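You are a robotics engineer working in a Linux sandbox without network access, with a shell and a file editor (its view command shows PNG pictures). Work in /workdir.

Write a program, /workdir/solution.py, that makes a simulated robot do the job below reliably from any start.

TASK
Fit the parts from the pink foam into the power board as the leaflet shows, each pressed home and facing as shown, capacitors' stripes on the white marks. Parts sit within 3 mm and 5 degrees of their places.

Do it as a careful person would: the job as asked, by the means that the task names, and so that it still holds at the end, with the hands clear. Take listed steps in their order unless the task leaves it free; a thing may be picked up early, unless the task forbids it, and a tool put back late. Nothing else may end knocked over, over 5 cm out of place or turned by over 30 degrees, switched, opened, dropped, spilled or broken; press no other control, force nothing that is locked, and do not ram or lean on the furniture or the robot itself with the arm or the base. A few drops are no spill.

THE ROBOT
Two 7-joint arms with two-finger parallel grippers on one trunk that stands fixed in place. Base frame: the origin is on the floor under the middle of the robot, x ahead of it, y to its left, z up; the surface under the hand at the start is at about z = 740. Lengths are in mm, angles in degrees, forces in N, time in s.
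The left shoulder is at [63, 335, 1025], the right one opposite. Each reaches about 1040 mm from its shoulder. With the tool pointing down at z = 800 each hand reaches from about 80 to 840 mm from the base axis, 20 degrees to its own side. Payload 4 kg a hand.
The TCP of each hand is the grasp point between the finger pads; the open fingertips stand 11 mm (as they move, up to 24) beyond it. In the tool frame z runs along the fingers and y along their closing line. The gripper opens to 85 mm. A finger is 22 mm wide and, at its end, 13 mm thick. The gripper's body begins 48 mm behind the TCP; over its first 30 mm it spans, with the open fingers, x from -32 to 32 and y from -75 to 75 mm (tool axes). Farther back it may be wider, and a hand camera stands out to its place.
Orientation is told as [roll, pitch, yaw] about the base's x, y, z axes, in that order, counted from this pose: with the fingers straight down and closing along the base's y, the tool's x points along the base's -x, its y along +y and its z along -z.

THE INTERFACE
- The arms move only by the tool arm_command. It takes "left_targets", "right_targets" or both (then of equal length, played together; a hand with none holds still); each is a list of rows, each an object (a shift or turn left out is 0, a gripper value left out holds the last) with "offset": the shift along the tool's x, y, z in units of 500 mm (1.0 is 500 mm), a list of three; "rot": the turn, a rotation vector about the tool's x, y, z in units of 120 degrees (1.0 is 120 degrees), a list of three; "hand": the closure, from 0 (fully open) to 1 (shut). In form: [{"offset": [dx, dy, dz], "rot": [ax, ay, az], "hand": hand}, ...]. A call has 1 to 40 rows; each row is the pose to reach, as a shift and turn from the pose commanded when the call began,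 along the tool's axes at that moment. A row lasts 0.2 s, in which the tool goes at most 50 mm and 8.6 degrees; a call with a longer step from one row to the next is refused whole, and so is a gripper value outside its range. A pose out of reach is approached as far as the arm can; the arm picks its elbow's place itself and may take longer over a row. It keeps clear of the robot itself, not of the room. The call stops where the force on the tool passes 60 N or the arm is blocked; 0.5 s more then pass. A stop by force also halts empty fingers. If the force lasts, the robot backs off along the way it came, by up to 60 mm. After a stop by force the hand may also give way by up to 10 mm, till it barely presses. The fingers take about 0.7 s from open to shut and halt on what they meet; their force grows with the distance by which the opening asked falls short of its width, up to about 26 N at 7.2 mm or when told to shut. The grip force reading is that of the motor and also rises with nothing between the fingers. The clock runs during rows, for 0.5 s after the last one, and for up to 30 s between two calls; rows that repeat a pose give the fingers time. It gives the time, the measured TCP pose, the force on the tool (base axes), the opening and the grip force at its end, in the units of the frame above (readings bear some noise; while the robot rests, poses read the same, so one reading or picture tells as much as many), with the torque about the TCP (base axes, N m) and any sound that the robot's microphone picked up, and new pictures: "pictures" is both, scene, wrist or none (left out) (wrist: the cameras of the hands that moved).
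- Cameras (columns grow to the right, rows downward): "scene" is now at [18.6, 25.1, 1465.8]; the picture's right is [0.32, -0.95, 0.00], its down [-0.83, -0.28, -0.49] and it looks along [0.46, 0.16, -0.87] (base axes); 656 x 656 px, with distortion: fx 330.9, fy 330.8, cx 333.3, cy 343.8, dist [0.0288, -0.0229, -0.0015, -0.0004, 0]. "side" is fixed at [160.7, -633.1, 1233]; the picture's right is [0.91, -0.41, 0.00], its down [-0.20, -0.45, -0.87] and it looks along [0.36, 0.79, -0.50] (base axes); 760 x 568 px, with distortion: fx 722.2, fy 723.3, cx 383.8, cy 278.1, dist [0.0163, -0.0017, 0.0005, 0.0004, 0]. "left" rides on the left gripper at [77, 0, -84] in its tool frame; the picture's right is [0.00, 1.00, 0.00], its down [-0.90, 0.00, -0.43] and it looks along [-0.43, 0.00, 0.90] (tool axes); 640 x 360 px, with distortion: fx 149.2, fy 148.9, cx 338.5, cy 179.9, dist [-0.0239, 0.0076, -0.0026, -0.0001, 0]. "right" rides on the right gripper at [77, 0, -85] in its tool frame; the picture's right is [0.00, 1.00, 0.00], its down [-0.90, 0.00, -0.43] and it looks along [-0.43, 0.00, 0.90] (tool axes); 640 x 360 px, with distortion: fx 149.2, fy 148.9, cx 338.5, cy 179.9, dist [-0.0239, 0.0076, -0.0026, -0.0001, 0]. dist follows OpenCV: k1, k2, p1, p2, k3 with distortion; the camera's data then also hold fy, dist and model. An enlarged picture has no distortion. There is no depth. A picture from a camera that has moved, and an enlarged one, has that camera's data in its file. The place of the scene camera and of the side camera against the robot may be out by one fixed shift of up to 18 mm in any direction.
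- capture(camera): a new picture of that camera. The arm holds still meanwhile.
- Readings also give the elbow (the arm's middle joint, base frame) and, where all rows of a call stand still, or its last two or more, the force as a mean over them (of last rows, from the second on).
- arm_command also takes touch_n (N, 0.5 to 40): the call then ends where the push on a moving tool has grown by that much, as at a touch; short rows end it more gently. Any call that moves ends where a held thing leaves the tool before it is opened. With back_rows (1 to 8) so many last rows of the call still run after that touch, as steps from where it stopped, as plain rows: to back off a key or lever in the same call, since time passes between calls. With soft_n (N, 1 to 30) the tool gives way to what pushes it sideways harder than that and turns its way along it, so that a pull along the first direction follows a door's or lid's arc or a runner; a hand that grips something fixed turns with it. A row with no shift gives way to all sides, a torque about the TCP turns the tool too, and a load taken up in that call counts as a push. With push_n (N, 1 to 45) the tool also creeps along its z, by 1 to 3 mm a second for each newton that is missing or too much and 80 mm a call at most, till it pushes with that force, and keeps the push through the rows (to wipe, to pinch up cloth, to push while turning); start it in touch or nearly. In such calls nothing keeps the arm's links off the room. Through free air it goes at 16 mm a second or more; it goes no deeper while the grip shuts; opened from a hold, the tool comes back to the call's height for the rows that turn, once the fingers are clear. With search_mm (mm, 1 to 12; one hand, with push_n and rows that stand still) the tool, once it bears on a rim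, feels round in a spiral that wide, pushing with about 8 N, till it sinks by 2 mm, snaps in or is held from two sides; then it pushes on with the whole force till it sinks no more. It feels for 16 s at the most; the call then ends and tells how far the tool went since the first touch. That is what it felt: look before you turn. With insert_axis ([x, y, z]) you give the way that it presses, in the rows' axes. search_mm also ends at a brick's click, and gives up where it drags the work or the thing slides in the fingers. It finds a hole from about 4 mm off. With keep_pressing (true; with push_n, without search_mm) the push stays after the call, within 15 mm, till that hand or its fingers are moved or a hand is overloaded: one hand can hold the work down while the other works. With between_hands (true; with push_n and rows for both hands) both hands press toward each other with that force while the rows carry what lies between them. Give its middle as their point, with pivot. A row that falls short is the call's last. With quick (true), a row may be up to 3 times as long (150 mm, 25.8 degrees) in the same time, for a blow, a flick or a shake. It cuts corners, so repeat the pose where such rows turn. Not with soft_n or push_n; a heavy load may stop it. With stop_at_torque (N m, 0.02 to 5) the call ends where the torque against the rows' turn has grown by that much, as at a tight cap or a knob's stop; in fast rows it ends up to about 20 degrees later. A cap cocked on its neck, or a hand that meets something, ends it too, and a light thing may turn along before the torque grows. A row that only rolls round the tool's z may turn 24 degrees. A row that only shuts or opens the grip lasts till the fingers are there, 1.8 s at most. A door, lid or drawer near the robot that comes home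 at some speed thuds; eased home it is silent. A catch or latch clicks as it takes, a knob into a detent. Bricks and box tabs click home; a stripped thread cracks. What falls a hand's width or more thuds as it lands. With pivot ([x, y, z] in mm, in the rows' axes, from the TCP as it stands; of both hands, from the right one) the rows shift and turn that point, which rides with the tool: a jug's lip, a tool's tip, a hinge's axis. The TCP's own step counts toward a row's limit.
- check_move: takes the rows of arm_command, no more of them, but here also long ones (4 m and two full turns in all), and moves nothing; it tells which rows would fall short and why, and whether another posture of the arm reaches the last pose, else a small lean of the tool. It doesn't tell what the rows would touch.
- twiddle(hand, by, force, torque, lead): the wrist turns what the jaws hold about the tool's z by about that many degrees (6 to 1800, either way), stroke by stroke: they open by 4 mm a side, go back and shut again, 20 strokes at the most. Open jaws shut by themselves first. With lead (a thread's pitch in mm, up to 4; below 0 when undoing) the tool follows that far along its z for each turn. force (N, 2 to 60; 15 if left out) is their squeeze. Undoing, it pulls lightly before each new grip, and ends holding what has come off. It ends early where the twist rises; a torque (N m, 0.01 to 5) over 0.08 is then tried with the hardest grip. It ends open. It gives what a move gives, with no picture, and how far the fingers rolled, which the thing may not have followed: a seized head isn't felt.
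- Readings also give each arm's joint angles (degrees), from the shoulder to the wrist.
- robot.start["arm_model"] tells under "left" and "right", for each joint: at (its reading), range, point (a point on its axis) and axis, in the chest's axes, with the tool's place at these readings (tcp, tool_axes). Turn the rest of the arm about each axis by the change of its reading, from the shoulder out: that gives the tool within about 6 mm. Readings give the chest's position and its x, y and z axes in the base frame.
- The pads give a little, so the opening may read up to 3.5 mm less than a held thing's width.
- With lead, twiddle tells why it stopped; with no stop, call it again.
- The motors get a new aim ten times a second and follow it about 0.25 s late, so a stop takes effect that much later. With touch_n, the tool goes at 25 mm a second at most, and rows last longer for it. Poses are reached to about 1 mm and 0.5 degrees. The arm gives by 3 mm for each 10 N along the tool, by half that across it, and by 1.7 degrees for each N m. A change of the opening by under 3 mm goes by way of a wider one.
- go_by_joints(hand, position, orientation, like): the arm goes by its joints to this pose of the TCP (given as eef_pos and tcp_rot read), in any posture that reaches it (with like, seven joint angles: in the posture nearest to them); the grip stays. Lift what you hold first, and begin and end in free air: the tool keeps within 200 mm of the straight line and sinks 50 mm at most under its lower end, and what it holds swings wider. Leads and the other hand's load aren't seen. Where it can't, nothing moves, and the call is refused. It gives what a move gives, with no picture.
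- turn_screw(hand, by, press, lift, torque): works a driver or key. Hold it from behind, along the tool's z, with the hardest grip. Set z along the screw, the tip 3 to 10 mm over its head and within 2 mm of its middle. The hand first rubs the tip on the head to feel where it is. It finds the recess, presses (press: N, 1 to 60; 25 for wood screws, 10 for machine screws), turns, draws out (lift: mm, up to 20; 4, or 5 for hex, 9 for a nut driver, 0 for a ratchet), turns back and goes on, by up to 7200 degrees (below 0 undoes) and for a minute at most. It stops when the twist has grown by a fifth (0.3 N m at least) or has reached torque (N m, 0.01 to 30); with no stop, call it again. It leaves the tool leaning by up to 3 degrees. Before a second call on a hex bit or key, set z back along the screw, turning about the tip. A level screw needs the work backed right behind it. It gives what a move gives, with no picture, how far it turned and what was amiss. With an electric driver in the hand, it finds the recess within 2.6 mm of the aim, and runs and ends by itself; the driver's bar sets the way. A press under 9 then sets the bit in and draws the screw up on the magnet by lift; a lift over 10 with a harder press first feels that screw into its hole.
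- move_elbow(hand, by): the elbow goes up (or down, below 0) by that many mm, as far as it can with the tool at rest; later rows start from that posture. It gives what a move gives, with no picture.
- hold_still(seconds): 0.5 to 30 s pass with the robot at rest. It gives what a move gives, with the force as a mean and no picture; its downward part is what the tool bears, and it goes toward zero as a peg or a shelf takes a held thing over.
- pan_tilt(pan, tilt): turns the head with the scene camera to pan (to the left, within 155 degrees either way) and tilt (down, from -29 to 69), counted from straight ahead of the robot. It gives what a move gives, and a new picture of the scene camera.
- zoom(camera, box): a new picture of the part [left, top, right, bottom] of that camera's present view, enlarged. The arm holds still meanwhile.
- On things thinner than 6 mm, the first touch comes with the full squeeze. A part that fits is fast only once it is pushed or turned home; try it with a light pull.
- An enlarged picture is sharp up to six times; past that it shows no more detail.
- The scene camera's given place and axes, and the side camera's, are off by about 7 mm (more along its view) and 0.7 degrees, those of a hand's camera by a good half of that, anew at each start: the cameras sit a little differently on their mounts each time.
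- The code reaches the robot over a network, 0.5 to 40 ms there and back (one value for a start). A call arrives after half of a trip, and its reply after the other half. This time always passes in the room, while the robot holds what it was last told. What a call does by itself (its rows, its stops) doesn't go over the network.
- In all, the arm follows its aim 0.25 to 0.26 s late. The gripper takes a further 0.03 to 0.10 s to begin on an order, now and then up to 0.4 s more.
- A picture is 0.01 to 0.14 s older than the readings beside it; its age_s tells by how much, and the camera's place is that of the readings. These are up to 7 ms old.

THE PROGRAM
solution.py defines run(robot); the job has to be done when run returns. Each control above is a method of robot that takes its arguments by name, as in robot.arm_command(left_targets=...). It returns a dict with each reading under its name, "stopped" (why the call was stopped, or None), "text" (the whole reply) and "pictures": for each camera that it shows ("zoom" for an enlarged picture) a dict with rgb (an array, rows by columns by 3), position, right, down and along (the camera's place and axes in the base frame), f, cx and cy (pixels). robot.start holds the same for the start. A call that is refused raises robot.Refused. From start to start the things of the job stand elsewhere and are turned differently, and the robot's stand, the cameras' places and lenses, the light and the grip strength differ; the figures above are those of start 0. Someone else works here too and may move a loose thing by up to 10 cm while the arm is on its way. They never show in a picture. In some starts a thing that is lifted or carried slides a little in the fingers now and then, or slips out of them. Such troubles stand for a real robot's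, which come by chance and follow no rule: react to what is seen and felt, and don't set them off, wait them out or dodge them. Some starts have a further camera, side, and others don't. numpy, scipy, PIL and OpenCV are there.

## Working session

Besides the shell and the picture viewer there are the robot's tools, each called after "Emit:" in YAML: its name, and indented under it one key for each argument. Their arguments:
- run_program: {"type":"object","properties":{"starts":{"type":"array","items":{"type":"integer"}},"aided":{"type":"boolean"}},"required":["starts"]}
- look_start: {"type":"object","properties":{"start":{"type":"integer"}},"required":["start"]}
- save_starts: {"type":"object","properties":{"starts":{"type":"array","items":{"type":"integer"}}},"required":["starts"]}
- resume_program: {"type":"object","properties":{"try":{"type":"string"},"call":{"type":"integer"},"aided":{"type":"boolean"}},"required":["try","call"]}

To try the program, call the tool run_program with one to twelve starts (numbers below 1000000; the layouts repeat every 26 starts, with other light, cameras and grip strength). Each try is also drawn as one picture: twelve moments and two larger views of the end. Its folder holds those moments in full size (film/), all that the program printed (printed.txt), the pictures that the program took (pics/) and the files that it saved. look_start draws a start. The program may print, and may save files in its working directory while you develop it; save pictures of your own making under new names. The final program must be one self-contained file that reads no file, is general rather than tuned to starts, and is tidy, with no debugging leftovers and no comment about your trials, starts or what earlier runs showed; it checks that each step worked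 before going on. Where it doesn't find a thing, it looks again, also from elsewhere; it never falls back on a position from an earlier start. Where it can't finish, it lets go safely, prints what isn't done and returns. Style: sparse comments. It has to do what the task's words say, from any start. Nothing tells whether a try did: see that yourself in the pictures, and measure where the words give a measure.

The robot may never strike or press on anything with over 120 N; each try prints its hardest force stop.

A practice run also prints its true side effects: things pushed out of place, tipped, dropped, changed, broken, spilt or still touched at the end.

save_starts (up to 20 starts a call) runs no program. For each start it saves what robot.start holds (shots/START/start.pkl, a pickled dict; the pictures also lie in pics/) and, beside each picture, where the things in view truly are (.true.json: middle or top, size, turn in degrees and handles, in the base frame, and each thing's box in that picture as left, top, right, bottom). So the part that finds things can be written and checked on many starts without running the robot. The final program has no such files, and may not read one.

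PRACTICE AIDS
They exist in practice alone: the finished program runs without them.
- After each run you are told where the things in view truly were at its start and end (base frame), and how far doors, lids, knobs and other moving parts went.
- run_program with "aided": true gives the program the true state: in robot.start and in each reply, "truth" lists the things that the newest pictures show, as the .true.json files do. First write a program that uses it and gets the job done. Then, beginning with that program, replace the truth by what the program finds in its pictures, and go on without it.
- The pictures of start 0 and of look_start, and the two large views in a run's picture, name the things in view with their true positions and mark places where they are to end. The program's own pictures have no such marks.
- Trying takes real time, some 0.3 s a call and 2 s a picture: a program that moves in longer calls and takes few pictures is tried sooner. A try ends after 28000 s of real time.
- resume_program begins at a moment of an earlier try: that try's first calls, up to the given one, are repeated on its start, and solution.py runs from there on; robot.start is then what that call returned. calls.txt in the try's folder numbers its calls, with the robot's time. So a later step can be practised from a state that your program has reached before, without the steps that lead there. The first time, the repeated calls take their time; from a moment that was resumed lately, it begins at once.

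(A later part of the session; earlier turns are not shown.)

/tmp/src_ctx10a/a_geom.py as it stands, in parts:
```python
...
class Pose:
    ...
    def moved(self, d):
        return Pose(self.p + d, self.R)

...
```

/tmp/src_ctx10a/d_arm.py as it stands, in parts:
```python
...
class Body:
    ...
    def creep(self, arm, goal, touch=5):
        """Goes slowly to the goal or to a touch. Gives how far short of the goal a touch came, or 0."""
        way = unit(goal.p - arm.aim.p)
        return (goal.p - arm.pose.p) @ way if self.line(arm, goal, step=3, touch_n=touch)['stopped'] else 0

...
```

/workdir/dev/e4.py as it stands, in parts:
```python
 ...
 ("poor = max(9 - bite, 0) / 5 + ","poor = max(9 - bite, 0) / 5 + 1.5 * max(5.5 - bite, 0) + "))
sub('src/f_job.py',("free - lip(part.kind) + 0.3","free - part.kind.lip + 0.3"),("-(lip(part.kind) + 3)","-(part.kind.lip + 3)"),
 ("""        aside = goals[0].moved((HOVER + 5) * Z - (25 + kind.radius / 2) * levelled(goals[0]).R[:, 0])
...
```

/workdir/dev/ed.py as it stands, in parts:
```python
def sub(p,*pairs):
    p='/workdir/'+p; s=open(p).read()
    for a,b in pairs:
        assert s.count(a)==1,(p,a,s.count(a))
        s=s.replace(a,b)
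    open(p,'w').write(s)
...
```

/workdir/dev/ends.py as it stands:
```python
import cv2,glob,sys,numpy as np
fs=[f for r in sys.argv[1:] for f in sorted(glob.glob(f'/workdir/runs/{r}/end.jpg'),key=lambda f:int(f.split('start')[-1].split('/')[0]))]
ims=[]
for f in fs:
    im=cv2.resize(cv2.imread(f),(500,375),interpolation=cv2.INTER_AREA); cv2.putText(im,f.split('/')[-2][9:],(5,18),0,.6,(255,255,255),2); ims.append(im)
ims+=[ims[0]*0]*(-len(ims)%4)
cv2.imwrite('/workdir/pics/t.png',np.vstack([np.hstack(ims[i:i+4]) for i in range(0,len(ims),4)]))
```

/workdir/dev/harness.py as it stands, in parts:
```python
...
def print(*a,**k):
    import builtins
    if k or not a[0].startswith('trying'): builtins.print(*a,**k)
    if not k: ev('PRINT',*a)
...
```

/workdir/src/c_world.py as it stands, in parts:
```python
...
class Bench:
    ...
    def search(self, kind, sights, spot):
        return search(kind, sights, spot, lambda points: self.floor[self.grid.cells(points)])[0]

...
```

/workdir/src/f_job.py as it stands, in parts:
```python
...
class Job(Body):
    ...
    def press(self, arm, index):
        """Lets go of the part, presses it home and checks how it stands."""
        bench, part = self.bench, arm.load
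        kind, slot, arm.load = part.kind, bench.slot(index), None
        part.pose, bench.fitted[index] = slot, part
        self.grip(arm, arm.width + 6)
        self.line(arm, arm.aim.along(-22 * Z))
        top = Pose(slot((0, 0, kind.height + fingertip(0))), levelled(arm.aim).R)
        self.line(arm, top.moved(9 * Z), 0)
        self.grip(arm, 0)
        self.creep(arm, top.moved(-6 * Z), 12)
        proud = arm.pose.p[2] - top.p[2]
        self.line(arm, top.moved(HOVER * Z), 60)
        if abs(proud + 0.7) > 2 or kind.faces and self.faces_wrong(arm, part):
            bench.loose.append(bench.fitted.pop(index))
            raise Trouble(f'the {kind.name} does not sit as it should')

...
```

```bash
cd /workdir; dev/f 028 28 1120 1365 200 | head -70; echo; dev/f 028 36 1065 1200 200 | head -50
```

```text
-- 28
#1120 hold t=1589.1 
>> pull T1 -0.19 z 793.0 w 44.2 other 13
#1121 t=1590.1 L2 [463.9 -104.1 817.8] [0.1 40.1 89.8] F[-0.6 -0.6 0.6] w0.1 
#1122 t=1595.2 L19 [403.3 629.4 969.7] [-0.1 0.0 171.0] F[-0.5 -1.1 -0.3] w0.1 
#1123 t=1596.0 R1 [423.0 -212.5 820.2] [0.9 -0.9 179.5] F[0.4 -0.2 -1.2] w44.2 
>> held right w 44.2 at [0.2 -0. 31.5] z [-0. 0. -10.]
#1124 t=1598.1 R7 [423.5 -139.4 835.8] [-0.2 -0.2 179.5] F[-0.09 0.04 -0.88] w44.2 
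#1125 t=1598.8 R1 [424.3 -139.7 798.6] [-0.2 -0.2 179.5] F[0.7 -0.2 -1.2] w44.2 
#1126 t=1600.3 R4 [424.2 -140.2 790.5] [-0.2 -0.1 179.5] F[0.6 0.3 0.5] w44.2 {'touch_n': 3} STOP 4 (right hand): touch
>> creep put_down short 3.9 err [0.3 -0.2 3.9]
#1127 t=1601.0 R1 [423.9 -140.6 791.0] [-0.1 -0.2 179.5] F[-0.1 -0.2 -1.0] w44.2 
#1128 t=1602.0 R1 [424.0 -140.5 791.1] [-0.2 -0.1 179.5] F[0.05 -0.01 -0.1] w48.3 
#1129 t=1602.9 R1 [424.0 -140.5 791.1] [-0.2 -0.1 179.5] F[-0.04 -0.04 -0.19] w58.4 
#1130 t=1603.8 R2 [423.8 -140.7 836.0] [-0.2 -0.1 179.5] F[-0.1 0.1 0.3] w58.4 
>> == fit 15 T1 not yet clock 1603.8 cpu 114 q3 26.6 -3.1
#1131 t=1606.6 R11 [480.1 -559.9 970.8] [-0.1 0.1 123.8] F[0.1 0.3 -0.3] w58.4 
#1132 t=1610.7 L17 [375.9 -57.7 850.9] [0.0 0.0 171.0] F[-0.5 0.5 0.3] w60.1 
#1134 t=1613.1 L5 [351.8 -204.7 851.6] [0.0 0.0 171.1] F[0.3 -0.5 0.5] w60.1 
#1136 t=1614.6 L4 [423.0 -139.8 844.9] [0.0 0.0 171.1] F[-0.5 0.0 -0.6] w60.1 
>> fit inspect T1 score 0.37 margin 0.16 mid [425.6 -140.2 771.5] z [1.5 0. 9.9] d [-0. 0.1 0.2] [-0.1 -0.2 0.1] cpu 1.0
>> plan T1 fit left cost 0.3 tilt 8 w 48.0/58 at [429. -140.2 794.6]
#1138 t=1619.6 L14 [435.1 -139.4 838.6] [-8.3 -0.1 -89.7] F[-0.1 -1.0 0.1] w58.3 
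>> fit pick T1 score 0.38 d [-0.1 -0.3 0.1] [-0.1 -0.3 -1. ]
#1140 t=1620.6 L1 [431.8 -139.5 813.5] [-8.3 -0.1 -89.8] F[-0.1 -0.1 -0.1] w58.3 
#1141 t=1622.5 L7 [428.3 -139.7 794.4] [-8.3 -0.1 -89.8] F[-0.4 0.2 0.0] w58.3 {'touch_n': 5}
>> creep pick short 0.0 err [-0.7 0.5 -0.2]
#1142 t=1623.2 L1 [429.4 -140.3 794.4] [-8.3 -0.1 -89.8] F[0.4 -0.7 -0.2] w58.3 
#1143 t=1624.7 L1 [429.2 -140.3 794.4] [-8.3 -0.1 -89.8] F[-0.1 0.13 -0.07] w48.1 
#1144 t=1626.0 R1 [480.0 -559.2 970.7] [-0.1 0.2 123.8] F[-0.2 -0.38 -0.03] w0.3 
#1145 t=1631.2 R20 [362.9 -213.4 823.5] [0.2 40.0 -89.8] F[0.3 -0.1 1.1] w0.3 
#1146 t=1632.1 R1 [363.1 -213.2 786.2] [0.0 39.8 -89.9] F[0.4 0.1 -0.5] w0.3 
#1147 t=1633.7 R5 [363.2 -214.2 778.3] [0.0 39.7 -89.9] F[-0.5 0.0 0.5] w0.3 {'touch_n': 5} STOP 5 (right hand): touch
>> creep hold_foam short 5.3 err [-0.1 -0.6 5.3]
#1148 t=1634.8 R3 [363.2 -214.1 778.2] [0.1 40.0 -89.8] F[0.0 -1.6 21.0] w0.3 {'touch_n': 35}
>> hold True strength 7.2 force 21 gap 85
#1149 hold t=1637.3 
>> pull T1 -1.20 z 794.3 w 48.1 other 22
#1150 t=1638.0 L1 [430.0 -140.0 797.5] [-8.3 -0.1 -89.8] F[0.6 0.3 -1.2] w48.1 
#1151 hold t=1640.5 
>> pull T1 -0.25 z 797.4 w 48.1 other 21
#1152 t=1641.3 L1 [429.7 -140.0 800.5] [-8.3 -0.1 -89.8] F[-1.0 -0.1 -1.2] w48.1 
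#1153 hold t=1643.8 
>> pull T1 -0.04 z 800.3 w 48.1 other 21
#1154 t=1644.5 L1 [430.9 -140.3 802.5] [-8.3 -0.1 -89.8] F[0.1 0.5 -1.4] w48.1 
#1155 hold t=1647.0 
>> pull T1 -0.05 z 802.7 w 48.1 other 21
#1156 t=1647.8 L1 [431.2 -139.9 806.2] [-8.3 -0.1 -89.8] F[0.0 1.1 -1.4] w48.1 
#1157 hold t=1650.3 
>> pull T1 -0.38 z 806.0 w 48.1 other 22
#1158 t=1651.2 R2 [363.0 -213.0 816.7] [0.1 39.6 -89.9] F[-0.1 0.3 0.4] w0.3 
#1159 t=1656.0 R21 [479.4 -560.0 968.8] [0.2 -0.1 123.8] F[1.0 0.3 0.7] w0.3 
#1160 t=1656.7 L1 [430.6 -140.6 830.3] [-8.3 0.0 -89.8] F[0.5 -0.4 -0.4] w48.1 
>> held left w 48.1 at [0.1 -0. 39.3] z [-0. 0. -10.]
#1161 t=1661.0 L18 [412.8 -103.7 838.5] [45.1 -14.9 -179.9] F[-0.15 -0.14 -0.9] w48.1 
#1162 t=1663.5 R10 [421.5 -181.0 869.8] [20.9 -42.9 75.1] F[0.3 -0.5 -0.1] w60.3 
>> fit measure T1 score 0.36 margin 0.12 mid [409.5 -119.7 822.9] z [1.9 7.1 6.8] d [-0.4 0.6 0.7] [0.3 -0.8 0. ] cpu 0.4
#1165 t=1664.8 L1 [417.0 -85.8 855.1] [45.0 -14.9 -179.9] F[0.1 1.1 -1.1] w48.1 
#1166 t=1668.8 L17 [474.2 308.6 859.0] [0.0 0.8 74.3] F[-0.2 -0.4 -0.6] w48.1 
>> dots 4 11 4
>> holes True [-0.8 0.2 0. ]
#1168 t=1669.8 L2 [461.9 269.4 854.0] [-0.4 0.6 73.8] F[0.4 0.5 -1.1] w48.1 
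#1169 t=1670.5 L1 [461.3 269.3 826.3] [-0.5 0.6 73.7] F[0.7 -0.3 -1.1] w48.1 
#1170 t=1671.9 L4 [462.6 269.9 817.2] [-0.4 0.6 73.8] F[0.1 0.0 -1.1] w48.1 {'touch_n': 5}
>> creep insert short 0.0 err [-0.4 0.1 -0.2]
#1171 t=1672.6 L1 [462.8 269.9 817.6] [-0.5 0.6 73.8] F[0.4 0.2 -1.7] w48.1 
#1172 t=1675.7 L3 [462.2 270.0 808.8] [-0.5 0.0 74.2] F[-1.63 0.28 6.21] w48.1 {'push_n': 15 'search_mm': 3} the left tool went since the first touch: [-0.2 -0.5 -4.6] heard: snap STOP 3 (left hand): 
>> insert True left part at [0.5 0.6 -0.1] the left tool went since the first touch: [-0.2 -0.5 -4.6] heard: snap STOP 3 (left hand): it sank and bears again or is held from two sides; the commanded p
#1173 t=1676.8 L1 [462.2 270.0 808.8] [-0.5 0.0 74.2] F[-0.03 0.23 0.26] w54.4 
#1174 t=1677.5 L1 [462.1 270.1 831.4] [-0.6 -0.1 74.2] F[0.6 -0.2 0.8] w54.4 

-- 36
#1065 t=1561.4 L1 [374.9 181.9 823.5] [0.0 -0.1 0.0] F[1.2 -1.0 0.7] w0.0 
#1066 t=1562.1 L1 [374.9 182.0 823.6] [0.0 -0.1 0.0] F[-0.16 -0.04 -0.18] w0.0 
#1067 t=1563.9 L5 [376.9 181.9 813.9] [0.1 -0.1 0.0] F[-0.1 -0.2 0.4] w0.0 {'touch_n': 12} STOP 5 (left hand): touch
>> creep press short 5.2 err [0.9 -0.1 5.2]
#1068 t=1565.4 L2 [373.8 182.1 858.4] [-0.1 -0.2 0.0] F[0.4 -0.5 -0.3] w59.8 
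#1069 t=1566.1 L1 [373.7 182.1 858.3] [-0.1 -0.2 0.0] F[0.11 -0.13 0.22] w59.8 
>> fit press T2 score 0.40 margin 0.12 mid [376.9 181.7 778.9] z [0.3 0.2 10. ] d [0.9 -0.2 -1.6] [-0.9 1.6 -0.6] cpu 0.2
>> == fit 14 T2 DONE clock 1566.1 cpu 83 q3 -74.3 16.7
#1071 t=1569.2 R11 [480.1 -561.9 970.9] [0.0 0.1 64.1] F[0.7 0.6 -0.6] w60.4 
#1072 move t=1570.9 R0 [480.2 -561.6 970.8] [-0.1 0.1 64.2] F[-0.8 -0.5 -0.1] w60.4 right hand out of reach approached as far as the arm can: row 1
#1073 t=1574.1 L12 [294.4 -300.4 835.5] [0.0 -0.2 0.0] F[0.8 0.2 0.5] w59.8 
#1075 t=1575.7 L5 [297.7 -149.1 836.7] [-0.1 -0.2 0.0] F[-0.2 0.6 -0.4] w59.8 
#1077 t=1577.3 L4 [234.8 -227.5 831.0] [0.1 0.0 0.0] F[0.4 0.7 -0.1] w59.8 
#1079 move t=1579.7 L0 [235.1 -227.4 831.2] [0.0 0.0 0.0] F[0.2 -0.9 -0.4] w59.8 left hand out of reach approached as far as the arm can: row 1
>> fit inspect T1 score 0.34 margin 0.37 mid [223.7 -254. 761.8] z [0.2 -0.3 10. ] d [1.5 0.9 -1.7] [7.4 -11.2 -124.5] cpu 1.0
>> plan T1 fit left cost 0.1 tilt 2 w 44.0/54 at [224.2 -254.6 785.8]
#1080 t=1584.3 L12 [223.5 -258.1 830.1] [1.1 -1.4 87.1] F[-0.2 -1.1 -0.7] w54.0 
>> fit pick T1 score 0.38 d [-0.1 0.3 0.1] [-0.2 -0.2 -0.1]
#1082 t=1585.1 L1 [224.7 -256.0 806.2] [1.1 -1.3 87.0] F[-0.5 0.9 1.2] w54.0 
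#1083 t=1585.8 L1 [224.5 -254.8 803.6] [1.1 -1.4 87.0] F[0.2 0.3 0.6] w54.0 
#1084 t=1586.6 L1 [224.5 -254.6 804.5] [1.1 -1.4 87.0] F[0.5 0.4 0.0] w54.0 
#1085 t=1588.5 L7 [223.0 -254.2 785.6] [1.1 -1.4 87.0] F[-0.6 0.4 -0.5] w54.0 {'touch_n': 5}
>> creep pick short 0.0 err [-1.2 0.4 -0.2]
#1086 t=1589.3 L1 [224.4 -255.5 785.7] [1.1 -1.4 87.0] F[-0.2 0.7 0.0] w54.0 
#1087 t=1590.0 L1 [224.1 -253.8 785.1] [1.1 -1.4 87.0] F[-0.5 -0.1 0.2] w54.0 
#1088 t=1590.7 L1 [224.2 -255.3 787.2] [1.1 -1.4 87.0] F[0.2 0.3 0.0] w54.0 
#1089 t=1592.4 L1 [224.2 -255.2 786.9] [1.1 -1.4 87.0] F[-0.21 -0.1 -0.07] w44.0 
#1090 t=1593.3 L2 [224.0 -254.7 792.9] [1.1 -1.4 87.0] F[0.3 1.2 -1.3] w44.0 
#1091 hold t=1595.9 
>> pull T1 -0.26 z 792.5 w 44.0 other 1
#1092 t=1596.8 L1 [223.6 -256.0 821.7] [1.1 -1.4 87.0] F[0.0 0.8 -1.7] w44.0 
>> held left w 44.0 at [-0.7 0. 41.5] z [0. -0. -10.]
#1093 t=1601.3 L19 [361.9 -102.9 835.5] [45.1 -15.2 179.8] F[-0.01 -0.08 -1.13] w44.0 
#1094 t=1604.2 R11 [370.2 -180.9 865.7] [20.9 -43.0 75.5] F[0.1 0.8 -0.6] w60.4 
>> fit measure T1 score 0.33 margin 0.14 mid [356.8 -121. 818.9] z [1.9 7. 6.9] d [0.5 0.3 0.4] [0. 0.6 -0.1] cpu 0.4
#1097 t=1605.5 L1 [366.4 -86.0 853.6] [45.1 -15.1 180.0] F[0.4 0.1 -0.4] w44.0 
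#1098 t=1609.2 L14 [357.7 202.0 860.2] [0.7 0.0 -89.7] F[0.2 0.5 -0.4] w44.0 
>> dots 4 16 4
>> holes True [-0.2 0.4 0. ]
#1100 t=1610.2 L2 [356.8 244.8 855.3] [0.7 0.1 -89.2] F[0.0 -0.2 -1.7] w44.0 
#1101 t=1611.1 L1 [356.1 244.9 829.3] [0.7 0.0 -89.2] F[-0.1 -0.4 -0.9] w44.0 
#1102 t=1612.5 L4 [359.7 245.3 820.0] [0.7 0.1 -89.3] F[0.9 -0.5 -1.6] w44.0 {'touch_n': 5}
>> creep insert short 0.0 err [1.1 0.8 -0.1]
#1103 t=1613.2 L1 [359.0 244.2 820.0] [0.7 0.1 -89.2] F[0.4 0.2 -0.9] w44.0 
#1104 t=1614.0 L1 [359.3 244.2 821.0] [0.7 0.0 -89.2] F[-0.3 -0.3 -0.2] w44.0 
#1105 t=1614.7 L1 [358.0 244.9 820.7] [0.7 0.0 -89.2] F[0.0 0.8 -1.2] w44.0 
#1106 t=1617.8 L3 [359.6 245.1 811.1] [0.9 -1.1 -89.5] F[0.9 -0.05 5.72] w44.0 {'push_n': 15 'search_mm': 3} the left tool went since the first touch: [0.1 0.8 -5.0] heard: snap STOP 3 (left hand): it
>> insert True left part at [1.2 -0.3 -0.4] the left tool went since the first touch: [0.1 0.8 -5.0] heard: snap STOP 3 (left hand): it sank and bears again or is held from two sides; the commanded po
#1107 t=1618.8 L1 [359.6 245.0 811.1] [0.9 -1.1 -89.5] F[0.14 0.06 -0.02] w50.2 
```

```bash
cd /workdir; dev/f 028 28 1173 1220 190 | grep -v "^#.*hold t" | head -48; echo;  grep -A4 -h "insert True" runs/028_start28/events.txt | tail -32 | cut -c1-170; for s in 28 29 30 32 33 34 36 41 42 45 46 79; do grep -B6 "fit press T1\|TROUBLE in press" runs/028_start$s/events.txt | grep "creep press" | awk '{printf "%s ", $5}'; echo -n "| "; done
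```

```text
-- 28
#1173 t=1676.8 L1 [462.2 270.0 808.8] [-0.5 0.0 74.2] F[-0.03 0.23 0.26] w54.4 
#1174 t=1677.5 L1 [462.1 270.1 831.4] [-0.6 -0.1 74.2] F[0.6 -0.2 0.8] w54.4 
#1175 t=1678.3 L1 [462.3 268.8 835.3] [0.0 0.2 74.2] F[0.4 -0.2 0.1] w0.0 
#1176 t=1679.0 L1 [462.4 268.8 835.4] [-0.1 0.1 74.2] F[-0.1 0.07 -0.08] w0.0 
#1177 t=1680.5 L5 [462.1 269.4 823.8] [-0.1 0.0 74.2] F[-2.0 0.1 7.5] w0.0 {'touch_n': 12}
>> creep press short 0.0 err [-0.2 0.2 3.2]
#1178 t=1682.0 L2 [462.6 268.4 869.1] [0.1 0.1 74.2] F[0.0 0.7 0.1] w59.2 
>> TROUBLE in press Trouble the main transformer does not sit as it should
#1179 t=1682.9 L1 [462.6 268.3 869.0] [0.1 0.1 74.2] F[0.08 -0.09 0.1] w65.4 
#1180 t=1683.8 R1 [421.8 -181.7 869.7] [20.8 -42.9 75.2] F[-0.04 -0.41 -0.08] w66.4 
#1181 t=1686.4 R10 [479.6 -560.6 971.1] [0.2 0.0 64.3] F[-0.4 0.8 -0.3] w66.4 
#1182 move t=1687.6 R0 [479.6 -560.2 971.3] [0.1 0.0 64.3] F[-0.7 0.5 0.0] w66.4 right hand out of reach approached as far as the arm can: row 1
#1183 t=1689.0 L4 [552.4 307.7 860.4] [0.2 0.2 74.2] F[-0.2 0.2 0.0] w59.9 
#1185 t=1690.5 L5 [405.8 347.0 861.6] [0.1 0.1 74.2] F[-0.3 0.7 -0.6] w59.9 
#1187 t=1692.1 L4 [462.3 269.8 856.8] [0.1 0.1 74.2] F[1.0 0.3 0.3] w59.9 
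#1189 move t=1693.9 L0 [462.2 269.7 856.9] [0.1 0.1 74.2] F[0.6 -0.3 0.4] w59.9 left hand out of reach approached as far as the arm can: row 1
>> fit inspect T1 score 0.32 margin 0.13 mid [462.3 269.2 785.8] z [-0.1 0.1 10. ] d [-0.2 -0. -0.1] [-0.3 0.5 0.4] cpu 1.2
>> plan T1 fit left cost 0.0 tilt 1 w 48.0/58 at [462. 269.4 809.2]
#1190 t=1697.2 L2 [461.4 269.6 854.6] [-0.8 0.3 74.2] F[0.6 -0.3 0.0] w57.7 
>> fit pick T1 score 0.18 d [-0.2 0.5 -0.2] [0.1 0.6 -0.3]
#1192 t=1698.0 L1 [462.3 269.1 828.0] [-0.7 0.4 74.2] F[0.2 0.1 0.1] w57.7 
#1193 t=1698.7 L1 [462.2 269.1 828.4] [-0.8 0.3 74.2] F[0.5 -0.4 -0.1] w57.7 
#1194 t=1700.6 L7 [462.3 269.1 808.8] [-0.8 0.3 74.2] F[0.2 -0.6 0.3] w57.7 {'touch_n': 5}
>> creep pick short 0.0 err [0.3 -0.3 -0.4]
#1195 t=1702.1 L1 [462.0 269.2 808.8] [-0.8 0.3 74.2] F[-0.06 -0.29 0.08] w47.9 
#1196 t=1703.0 L2 [462.1 269.3 814.8] [-0.8 0.3 74.2] F[-0.8 -0.2 -1.3] w47.9 heard: pop
>> pull T1 -1.23 z 814.8 w 47.9 other 1
#1198 t=1706.2 L1 [461.8 269.1 843.7] [-0.7 0.3 74.2] F[0.1 0.7 0.0] w47.9 
>> held left w 47.9 at [-0.2 -0. 39. ] z [-0. 0. -10.]
#1199 t=1711.1 L21 [413.2 -104.1 838.3] [44.9 -15.1 180.0] F[-1.5 0.4 -1.1] w47.9 
#1200 t=1713.9 R10 [422.7 -180.9 870.4] [20.4 -42.9 75.7] F[-0.2 -0.4 -0.1] w60.5 
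>> fit measure T1 score 0.36 margin 0.13 mid [409. -120.2 823.1] z [2.1 7.1 6.7] d [-0. 0.6 0.5] [0.6 -1.4 -0.1] cpu 0.4
#1203 t=1715.1 L1 [418.3 -86.3 855.2] [45.0 -15.2 -180.0] F[-1.0 -0.2 0.4] w47.9 
#1204 t=1719.1 L17 [473.8 309.9 858.2] [-0.6 1.3 74.3] F[-0.2 -0.6 -1.0] w47.9 
>> dots 4 8 4
>> holes True [-0.1 0.1 0. ]
#1206 t=1720.2 L2 [461.7 269.6 852.4] [-0.5 1.3 73.9] F[-0.3 1.1 -0.8] w47.9 
#1207 t=1720.9 L1 [461.7 269.6 826.5] [-0.5 1.3 73.9] F[-0.2 -0.6 -1.1] w47.9 
#1208 t=1722.2 L4 [462.9 269.6 817.2] [-0.5 1.3 73.9] F[-0.1 0.4 -1.0] w47.9 {'touch_n': 5}
>> creep insert short 0.0 err [0.3 0.1 -0.2]
#1209 t=1723.0 L1 [462.9 269.6 816.8] [-0.5 1.3 73.9] F[-0.6 -0.4 -0.1] w47.9 
#1210 t=1723.7 L1 [462.9 269.6 817.6] [-0.5 1.3 73.9] F[0.2 -0.4 -0.1] w47.9 
#1211 t=1724.4 L1 [461.8 269.8 817.2] [-0.5 1.3 73.9] F[0.4 0.1 -1.6] w47.9 
#1212 t=1727.3 L3 [462.0 269.5 808.8] [-0.8 0.4 74.2] F[-0.57 1.38 6.35] w47.9 {'push_n': 15 'search_mm': 3} the left tool went since the first touch: [-0.3 -0.5 -4.1] heard: snap STOP 3 (le
>> insert True left part at [0.5 0.4 -0.1] the left tool went since the first touch: [-0.3 -0.5 -4.1] heard: snap STOP 3 (left hand): it sank and bears again or is held from two sides; the c
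#1213 t=1728.2 L1 [462.0 269.5 808.7] [-0.8 0.4 74.2] F[-0.09 0.04 0.23] w54.5 
#1214 t=1729.1 L1 [462.5 269.5 830.8] [-0.8 0.4 74.2] F[0.5 -0.2 -0.4] w54.5 

#1094 == fit 14 T2 DONE clock 1540.6 cpu 110 q3 -10.3 33.2
#1102  fit inspect T1 score 0.39 margin 0.15 mid [ 423.1 -212.9  768.2] z [ 0.1  0.1 10. ] d [0.  0.1 0. ] [-0.1 -0.9 -0.1] cpu 1.1
--
#1172  insert True left part at [ 0.5  0.6 -0.1] the left tool went since the first touch: [-0.2, -0.5, -4.6] heard: snap stopped in row 3 (left hand): it sank and bears 
#1177  creep press short 0.0 err [-0.2  0.2  3.2]
#1178 TROUBLE in press Trouble the main transformer does not sit as it should
#1178 PRINT trying again: the main transformer does not sit as it should
#1189  fit inspect T1 score 0.32 margin 0.13 mid [462.3 269.2 785.8] z [-0.1  0.1 10. ] d [-0.2 -0.  -0.1] [-0.3  0.5  0.4] cpu 1.2
--
#1212  insert True left part at [ 0.5  0.4 -0.1] the left tool went since the first touch: [-0.3, -0.5, -4.1] heard: snap stopped in row 3 (left hand): it sank and bears 
#1217  creep press short 0.0 err [ 0.6 -0.3  3.2]
#1218 TROUBLE in press Trouble the main transformer does not sit as it should
#1218 PRINT trying again: the main transformer does not sit as it should
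#1228  fit inspect T1 score 0.27 margin 0.12 mid [462.  269.5 785.6] z [-0.1 -0.  10. ] d [ 0.1 -0.1  0.1] [ 0.2 -0.7  0.6] cpu 1.2
--
#1273  insert True left part at [ 0.2 -0.4  0.2] the left tool went since the first touch: [0.0, 0.7, -5.1] heard: snap stopped in row 3 (left hand): it sank and bears ag
#1278  creep press short 0.0 err [0.1 0.2 3.1]
#1279 TROUBLE in press Trouble the main transformer does not sit as it should
#1279 PRINT trying again: the main transformer does not sit as it should
#1322 stock 4 foam [ 424.  -121.   753.3] [264. 194.] board [459.3 257.8 770.3] 74.0 table 740.3 C10.40[568 -51 756] HS0.31[ 425 -286  748] T10.25[463 269 786] HS0.19[276
--
#1355  insert True left part at [-0.6  0.3 -0.1] the left tool went since the first touch: [0.7, 0.3, -4.3] heard: snap stopped in row 3 (left hand): it sank and bears ag
#1360  creep press short 0.0 err [0.1 0.1 3.2]
#1361 TROUBLE in press Trouble the main transformer does not sit as it should
#1361 PRINT trying again: the main transformer does not sit as it should
#1371  fit inspect T1 score 0.32 margin 0.14 mid [462.4 269.2 785.2] z [-0.3  0.2 10. ] d [-0.  -0.  -0.3] [-1.1 -0.3  0.1] cpu 1.2
--
#1507  insert True left part at [-0.9 -0.2  2.8] the left tool went since the first touch: [-0.2, -0.1, -4.9] heard: snap stopped in row 3 (left hand): it sank and bears 
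#1512  creep press short 0.0 err [0.1 0.6 3.3]
#1515  fit press T1 score 0.35 margin 0.17 mid [462.5 269.9 786.5] z [-0.1 -0.  10. ] d [ 0.2 -0.2  0.1] [-0.7 -0.2 -0.4] cpu 0.3
#1515 == fit 15 T1 DONE clock 2194.3 cpu 161 q3 45.5 35.7
#1522 VERDICT 15 good of 15 fitted 16
0.0 0.0 0.0 0.0 0.0 | 0.0 | 0.0 | 0.0 | 0.0 | 0.0 | 0.0 0.0 0.0 | 0.0 | 0.0 | 0.0 | 0.0 | 0.0 | 
```

```bash
cd /workdir; cat > /tmp/t3.py <<'E'
import glob,re,collections,numpy as np
D=collections.defaultdict(list)
for f in glob.glob('/workdir/runs/02[38]_start*/events.txt'):
    k=None
    for l in open(f):
        m=re.search(r'fit measure (\w+)',l)
        if m: k=m.group(1)
        m=re.search(r'creep press short (\S+) err \[(.*)\]',l)
        if m: D[k].append((float(m.group(1)),float(m.group(2).split()[2])-6))
for k,v in D.items():
    v=np.array(v); print(k,len(v),'touch %.0f%%'%(100*(v[:,0]>0).mean()),'proud',np.percentile(v[:,1],[0,10,50,90,100]).round(1))
E
python3 /tmp/t3.py; grep -h "heard" runs/028_start*/log.txt | grep -o "heard: [a-z, ]*" | sort | uniq -c; grep -h "insert True" runs/028_start*/events.txt | grep -vc snap; grep -h "insert False" runs/028_start*/events.txt | cut -c1-220
```

```text
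AC 23 touch 48% proud [-1.3 -1.2 -0.7 -0.5 -0.4]
DC 24 touch 58% proud [-1.1 -1.  -0.6 -0.4 -0.3]
C4 23 touch 57% proud [-1.3 -1.  -0.7 -0.2 -0.2]
CX 45 touch 58% proud [-1.2 -0.9 -0.5 -0.2  0. ]
BD 22 touch 59% proud [-1.2 -1.1 -0.6 -0.2  0. ]
RY 22 touch 73% proud [-0.9 -0.8 -0.3 -0.   0.1]
C3 44 touch 61% proud [-1.2 -0.8 -0.4 -0.1  0. ]
C2 66 touch 76% proud [-1.  -0.7 -0.3  0.   0.2]
LF 44 touch 73% proud [-0.9 -0.8 -0.3 -0.1  0.1]
T2 22 touch 86% proud [-0.8 -0.7 -0.3 -0.   0.1]
T1 28 touch 4% proud [-2.9 -2.8 -2.4 -2.2 -1.8]
HS 41 touch 90% proud [0.1 0.3 0.6 1.  1.1]
C1 20 touch 70% proud [-0.8 -0.7 -0.2  0.1  0.2]
     10 heard: pop
    473 heard: snap stopped in row 
0
#1416  insert False left part at [ 1.  -0.2 49.6] the left tool went since the first touch: [-0.7, 0.2, -4.1] heard: snap stopped in row 3 (left hand): it sank and bears again, or is held from two sides; the commanded po
#1101  insert False left part at [ 0.8  1.8 49.1] the left tool went since the first touch: [-2.1, -0.2, -6.4] heard: snap stopped in row 3 (left hand): it sank and bears again, or is held from two sides; the commanded p
#840  insert False left part at [-0.1  0.1 57.4] the left tool went since the first touch: [0.0, 0.0, -3.9] heard: snap stopped in row 3 (left hand): it sank and bears again, or is held from two sides; the commanded pos
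#724  insert False right part at [-4.  -0.8 45. ] the right tool went since the first touch: [-0.3, 1.3, -2.6]
#877  insert False left part at [-0.1 -0.8 49.2] the left tool went since the first touch: [-0.4, 0.3, -4.8] heard: snap stopped in row 3 (left hand): it sank and bears again, or is held from two sides; the commanded po
#533  insert False left part at [ 0.2 -0.  56.1] the left tool went since the first touch: [-0.6, -0.5, -4.8] heard: snap stopped in row 3 (left hand): it sank and bears again, or is held from two sides; the commanded p
#886  insert False left part at [ 0.5  0.4 47.7] the left tool went since the first touch: [-0.2, 0.1, -5.5] heard: snap stopped in row 3 (left hand): it sank and bears again, or is held from two sides; the commanded po
#1118  insert False right part at [-0.7  1.4 56.1] the left tool went since the first touch: [0.0, 0.3, -4.3] heard: snap stopped in row 3 (left hand): it sank and bears again, or is held from two sides; the commanded po
```

```bash
cd /workdir; cat > /tmp/e1.py <<'E'
from ed import *
sub('src/f_job.py',
("self.creep(arm, top.moved(-6 * Z), 12)","self.creep(arm, top.moved(-9 * Z), 12)"),
("if abs(proud + 0.7) > 2 or kind.faces","if not -4.5 < proud < 1.8 or kind.faces"),
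)
E
dev/py /tmp/e1.py; dev/py ends.py '028_*'; dev/f 028 79 765 780 230; dev/f 028 45 116 127 200; dev/f 028 42 1270 1283 200
```

```text
-- 79
#765 move t=1061.8 R0 [424.4 -142.8 830.2] [0.0 0.0 -3.2] F[-0.7 -0.9 0.5] w60.5 right hand out of reach approached as far as the arm can: row 1
>> fit inspect C2 score 0.44 margin 0.05 mid [424.3 -142.4 760.9] z [10. 0.1 -0.1] d [-0. 0.2 -0. ] [-0.4 -0.2 4.2] cpu 1.2
>> plan C2 give right cost 0.6 tilt 1 w 16.0/26 at [414.5 -142.6 779.3]
#766 t=1064.9 R2 [415.6 -143.3 824.4] [0.1 0.4 0.9] F[0.1 0.2 0.0] w26.5 
>> fit pick C2 score 0.47 d [-0.1 0.7 0.4] [0.9 0.2 0.6]
#768 t=1065.7 R1 [415.4 -142.8 798.8] [0.0 0.5 0.9] F[0.4 0.1 0.6] w26.5 
#769 t=1067.6 R7 [414.5 -142.4 779.0] [0.0 0.5 0.9] F[0.2 0.9 -0.3] w26.5 {'touch_n': 5}
>> creep pick short 0.0 err [-0. 0.2 -0.3]
#770 t=1068.7 R1 [414.5 -142.3 779.0] [0.1 0.5 0.9] F[-0.05 -0.15 0.1] w15.8 
#771 t=1069.6 R2 [414.5 -142.6 784.8] [0.1 0.5 0.9] F[-0.6 -0.1 0.6] w15.8 
#772 hold t=1072.2 
>> pull C2 0.10 z 784.6 w 15.8 other 1
#773 t=1072.9 R1 [413.6 -143.1 815.2] [0.1 0.4 0.9] F[-0.5 -0.2 -0.4] w15.8 
>> held right w 15.8 at [2.6 -0. 17.6] z [-10. -0. 0.]
#774 t=1078.0 R21 [412.2 -169.4 818.0] [10.2 -25.2 -162.9] F[0.4 -0.1 0.1] w15.8 
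#775 t=1081.7 R16 [411.3 -190.6 820.9] [20.5 -43.4 75.5] F[0.0 -0.3 -0.5] w15.8 
#776 t=1086.6 L20 [406.0 199.1 907.0] [0.2 0.1 116.6] F[-0.4 0.7 -0.4] w60.3 
#777 t=1090.0 L22 [410.0 -85.0 867.7] [-0.1 0.1 13.1] F[0.7 -0.2 -0.4] w60.3 left hand out of reach approached as far as the arm can: row 14 (row 14: the arm would meet the other arm; sh
>> TROUBLE in hand_over Trouble the left arm was held up: None
#778 t=1091.0 L1 [410.0 -84.9 867.7] [-0.1 0.0 13.1] F[-0.47 0.02 -0.16] w66.7 
#779 t=1091.7 L1 [410.1 -84.9 868.7] [-0.1 0.0 13.1] F[0.0 0.3 -0.5] w66.7 {'touch_n': 25} left hand out of reach approached as far as the arm can: row 1 (row 1: the arm would meet the other arm; shor
#780 t=1094.0 R1 [418.8 -221.8 851.5] [20.5 -43.4 75.6] F[0.5 -0.6 -0.1] w15.8 {'touch_n': 25}
-- 45
#116 t=164.9 R21 [505.6 -67.0 819.1] [14.1 -32.5 133.8] F[-0.2 -0.6 -0.8] w14.0 
#117 t=167.0 R8 [511.5 -91.3 820.9] [20.8 -42.8 75.2] F[0.0 -0.3 0.3] w14.0 
#118 t=172.1 L21 [488.7 159.4 891.8] [-32.0 11.7 -58.3] F[-0.7 0.2 -1.0] w60.2 
#119 t=174.4 L9 [521.6 -17.9 863.7] [-45.0 15.1 -0.3] F[0.5 -0.2 -0.2] w60.2 
>> fit measure AC score 0.31 margin 0.14 mid [509.8 -65.7 817.3] z [1.6 7.3 6.7] d [-0.7 0.2 4.2] [-1.7 -1.4 -0. ] cpu 0.3
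#122 t=176.0 L1 [515.6 -39.9 840.7] [-46.8 15.1 -0.2] F[-0.5 0.3 0.5] w20.5 
#123 t=177.3 L4 [513.7 -48.1 833.3] [-46.7 15.1 -0.2] F[-0.9 -0.8 -0.7] w20.5 {'touch_n': 5}
>> creep hand_over short 0.0 err [-0.8 -0.9 -0.9]
#124 t=178.0 L1 [514.4 -47.2 834.5] [-46.7 15.0 -0.2] F[0.0 -0.7 -0.4] w20.5 
#125 t=179.1 L1 [514.6 -47.0 834.8] [-46.7 15.0 -0.2] F[0.07 0.38 0.39] w0.0 
#126 t=180.2 L1 [514.5 -47.0 834.6] [-46.7 15.1 -0.2] F[0.18 -0.05 0.42] w19.9 
>> TROUBLE in hand_over Trouble the taking hand did not close on the mains connector as planned
#127 t=181.1 L1 [514.6 -47.0 834.7] [-46.7 15.0 -0.2] F[-0.08 -0.1 0.32] w26.0 
-- 42
#1270 t=1718.7 L18 [575.2 -65.4 871.6] [45.0 -15.1 -179.9] F[0.6 0.4 1.0] w60.4 
>> fit measure HS score 0.27 margin 0.20 mid [558.8 -119.7 815. ] z [2. 6.7 7.2] d [-0.2 0.1 1.6] [-3.1 -0.2 -1.2] cpu 0.3
#1273 t=1720.3 L1 [569.7 -91.4 849.6] [41.8 -15.0 -179.9] F[0.4 0.4 0.8] w20.4 
#1274 t=1721.1 L1 [569.8 -90.0 849.7] [41.8 -15.0 -179.9] F[-1.2 0.0 -0.5] w20.4 
#1275 t=1721.8 L1 [568.7 -92.5 849.6] [41.8 -15.0 -179.9] F[0.0 -0.1 -1.0] w20.4 
#1276 t=1722.5 L1 [568.7 -92.2 849.5] [41.8 -15.0 -179.9] F[1.2 0.7 0.4] w20.4 
#1277 t=1723.8 L4 [566.7 -98.2 842.2] [41.8 -15.0 -179.9] F[0.1 -0.2 0.5] w20.4 {'touch_n': 5}
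>> creep hand_over short 0.0 err [0.7 0.8 0.4]
#1278 t=1724.5 L1 [565.7 -98.2 841.9] [41.8 -15.0 -179.9] F[0.2 -0.4 0.0] w20.4 
#1279 t=1725.3 L1 [565.5 -98.9 842.3] [41.8 -15.0 -179.9] F[-0.2 0.8 -0.2] w20.4 
#1280 t=1726.0 L1 [566.5 -99.0 841.1] [41.8 -15.0 -180.0] F[-0.4 0.5 -0.6] w20.4 
#1281 t=1726.9 L1 [566.5 -98.3 840.3] [41.6 -15.0 -180.0] F[-0.61 2.54 -0.19] w15.8 
#1282 t=1728.0 L1 [566.8 -99.2 841.0] [41.6 -15.0 180.0] F[-0.21 1.37 -0.61] w20.3 
>> TROUBLE in hand_over Trouble the taking hand did not close on the heat sink as planned
#1283 t=1729.0 L1 [566.8 -99.3 841.2] [41.6 -15.0 180.0] F[0.23 0.28 -0.05] w26.3 
```

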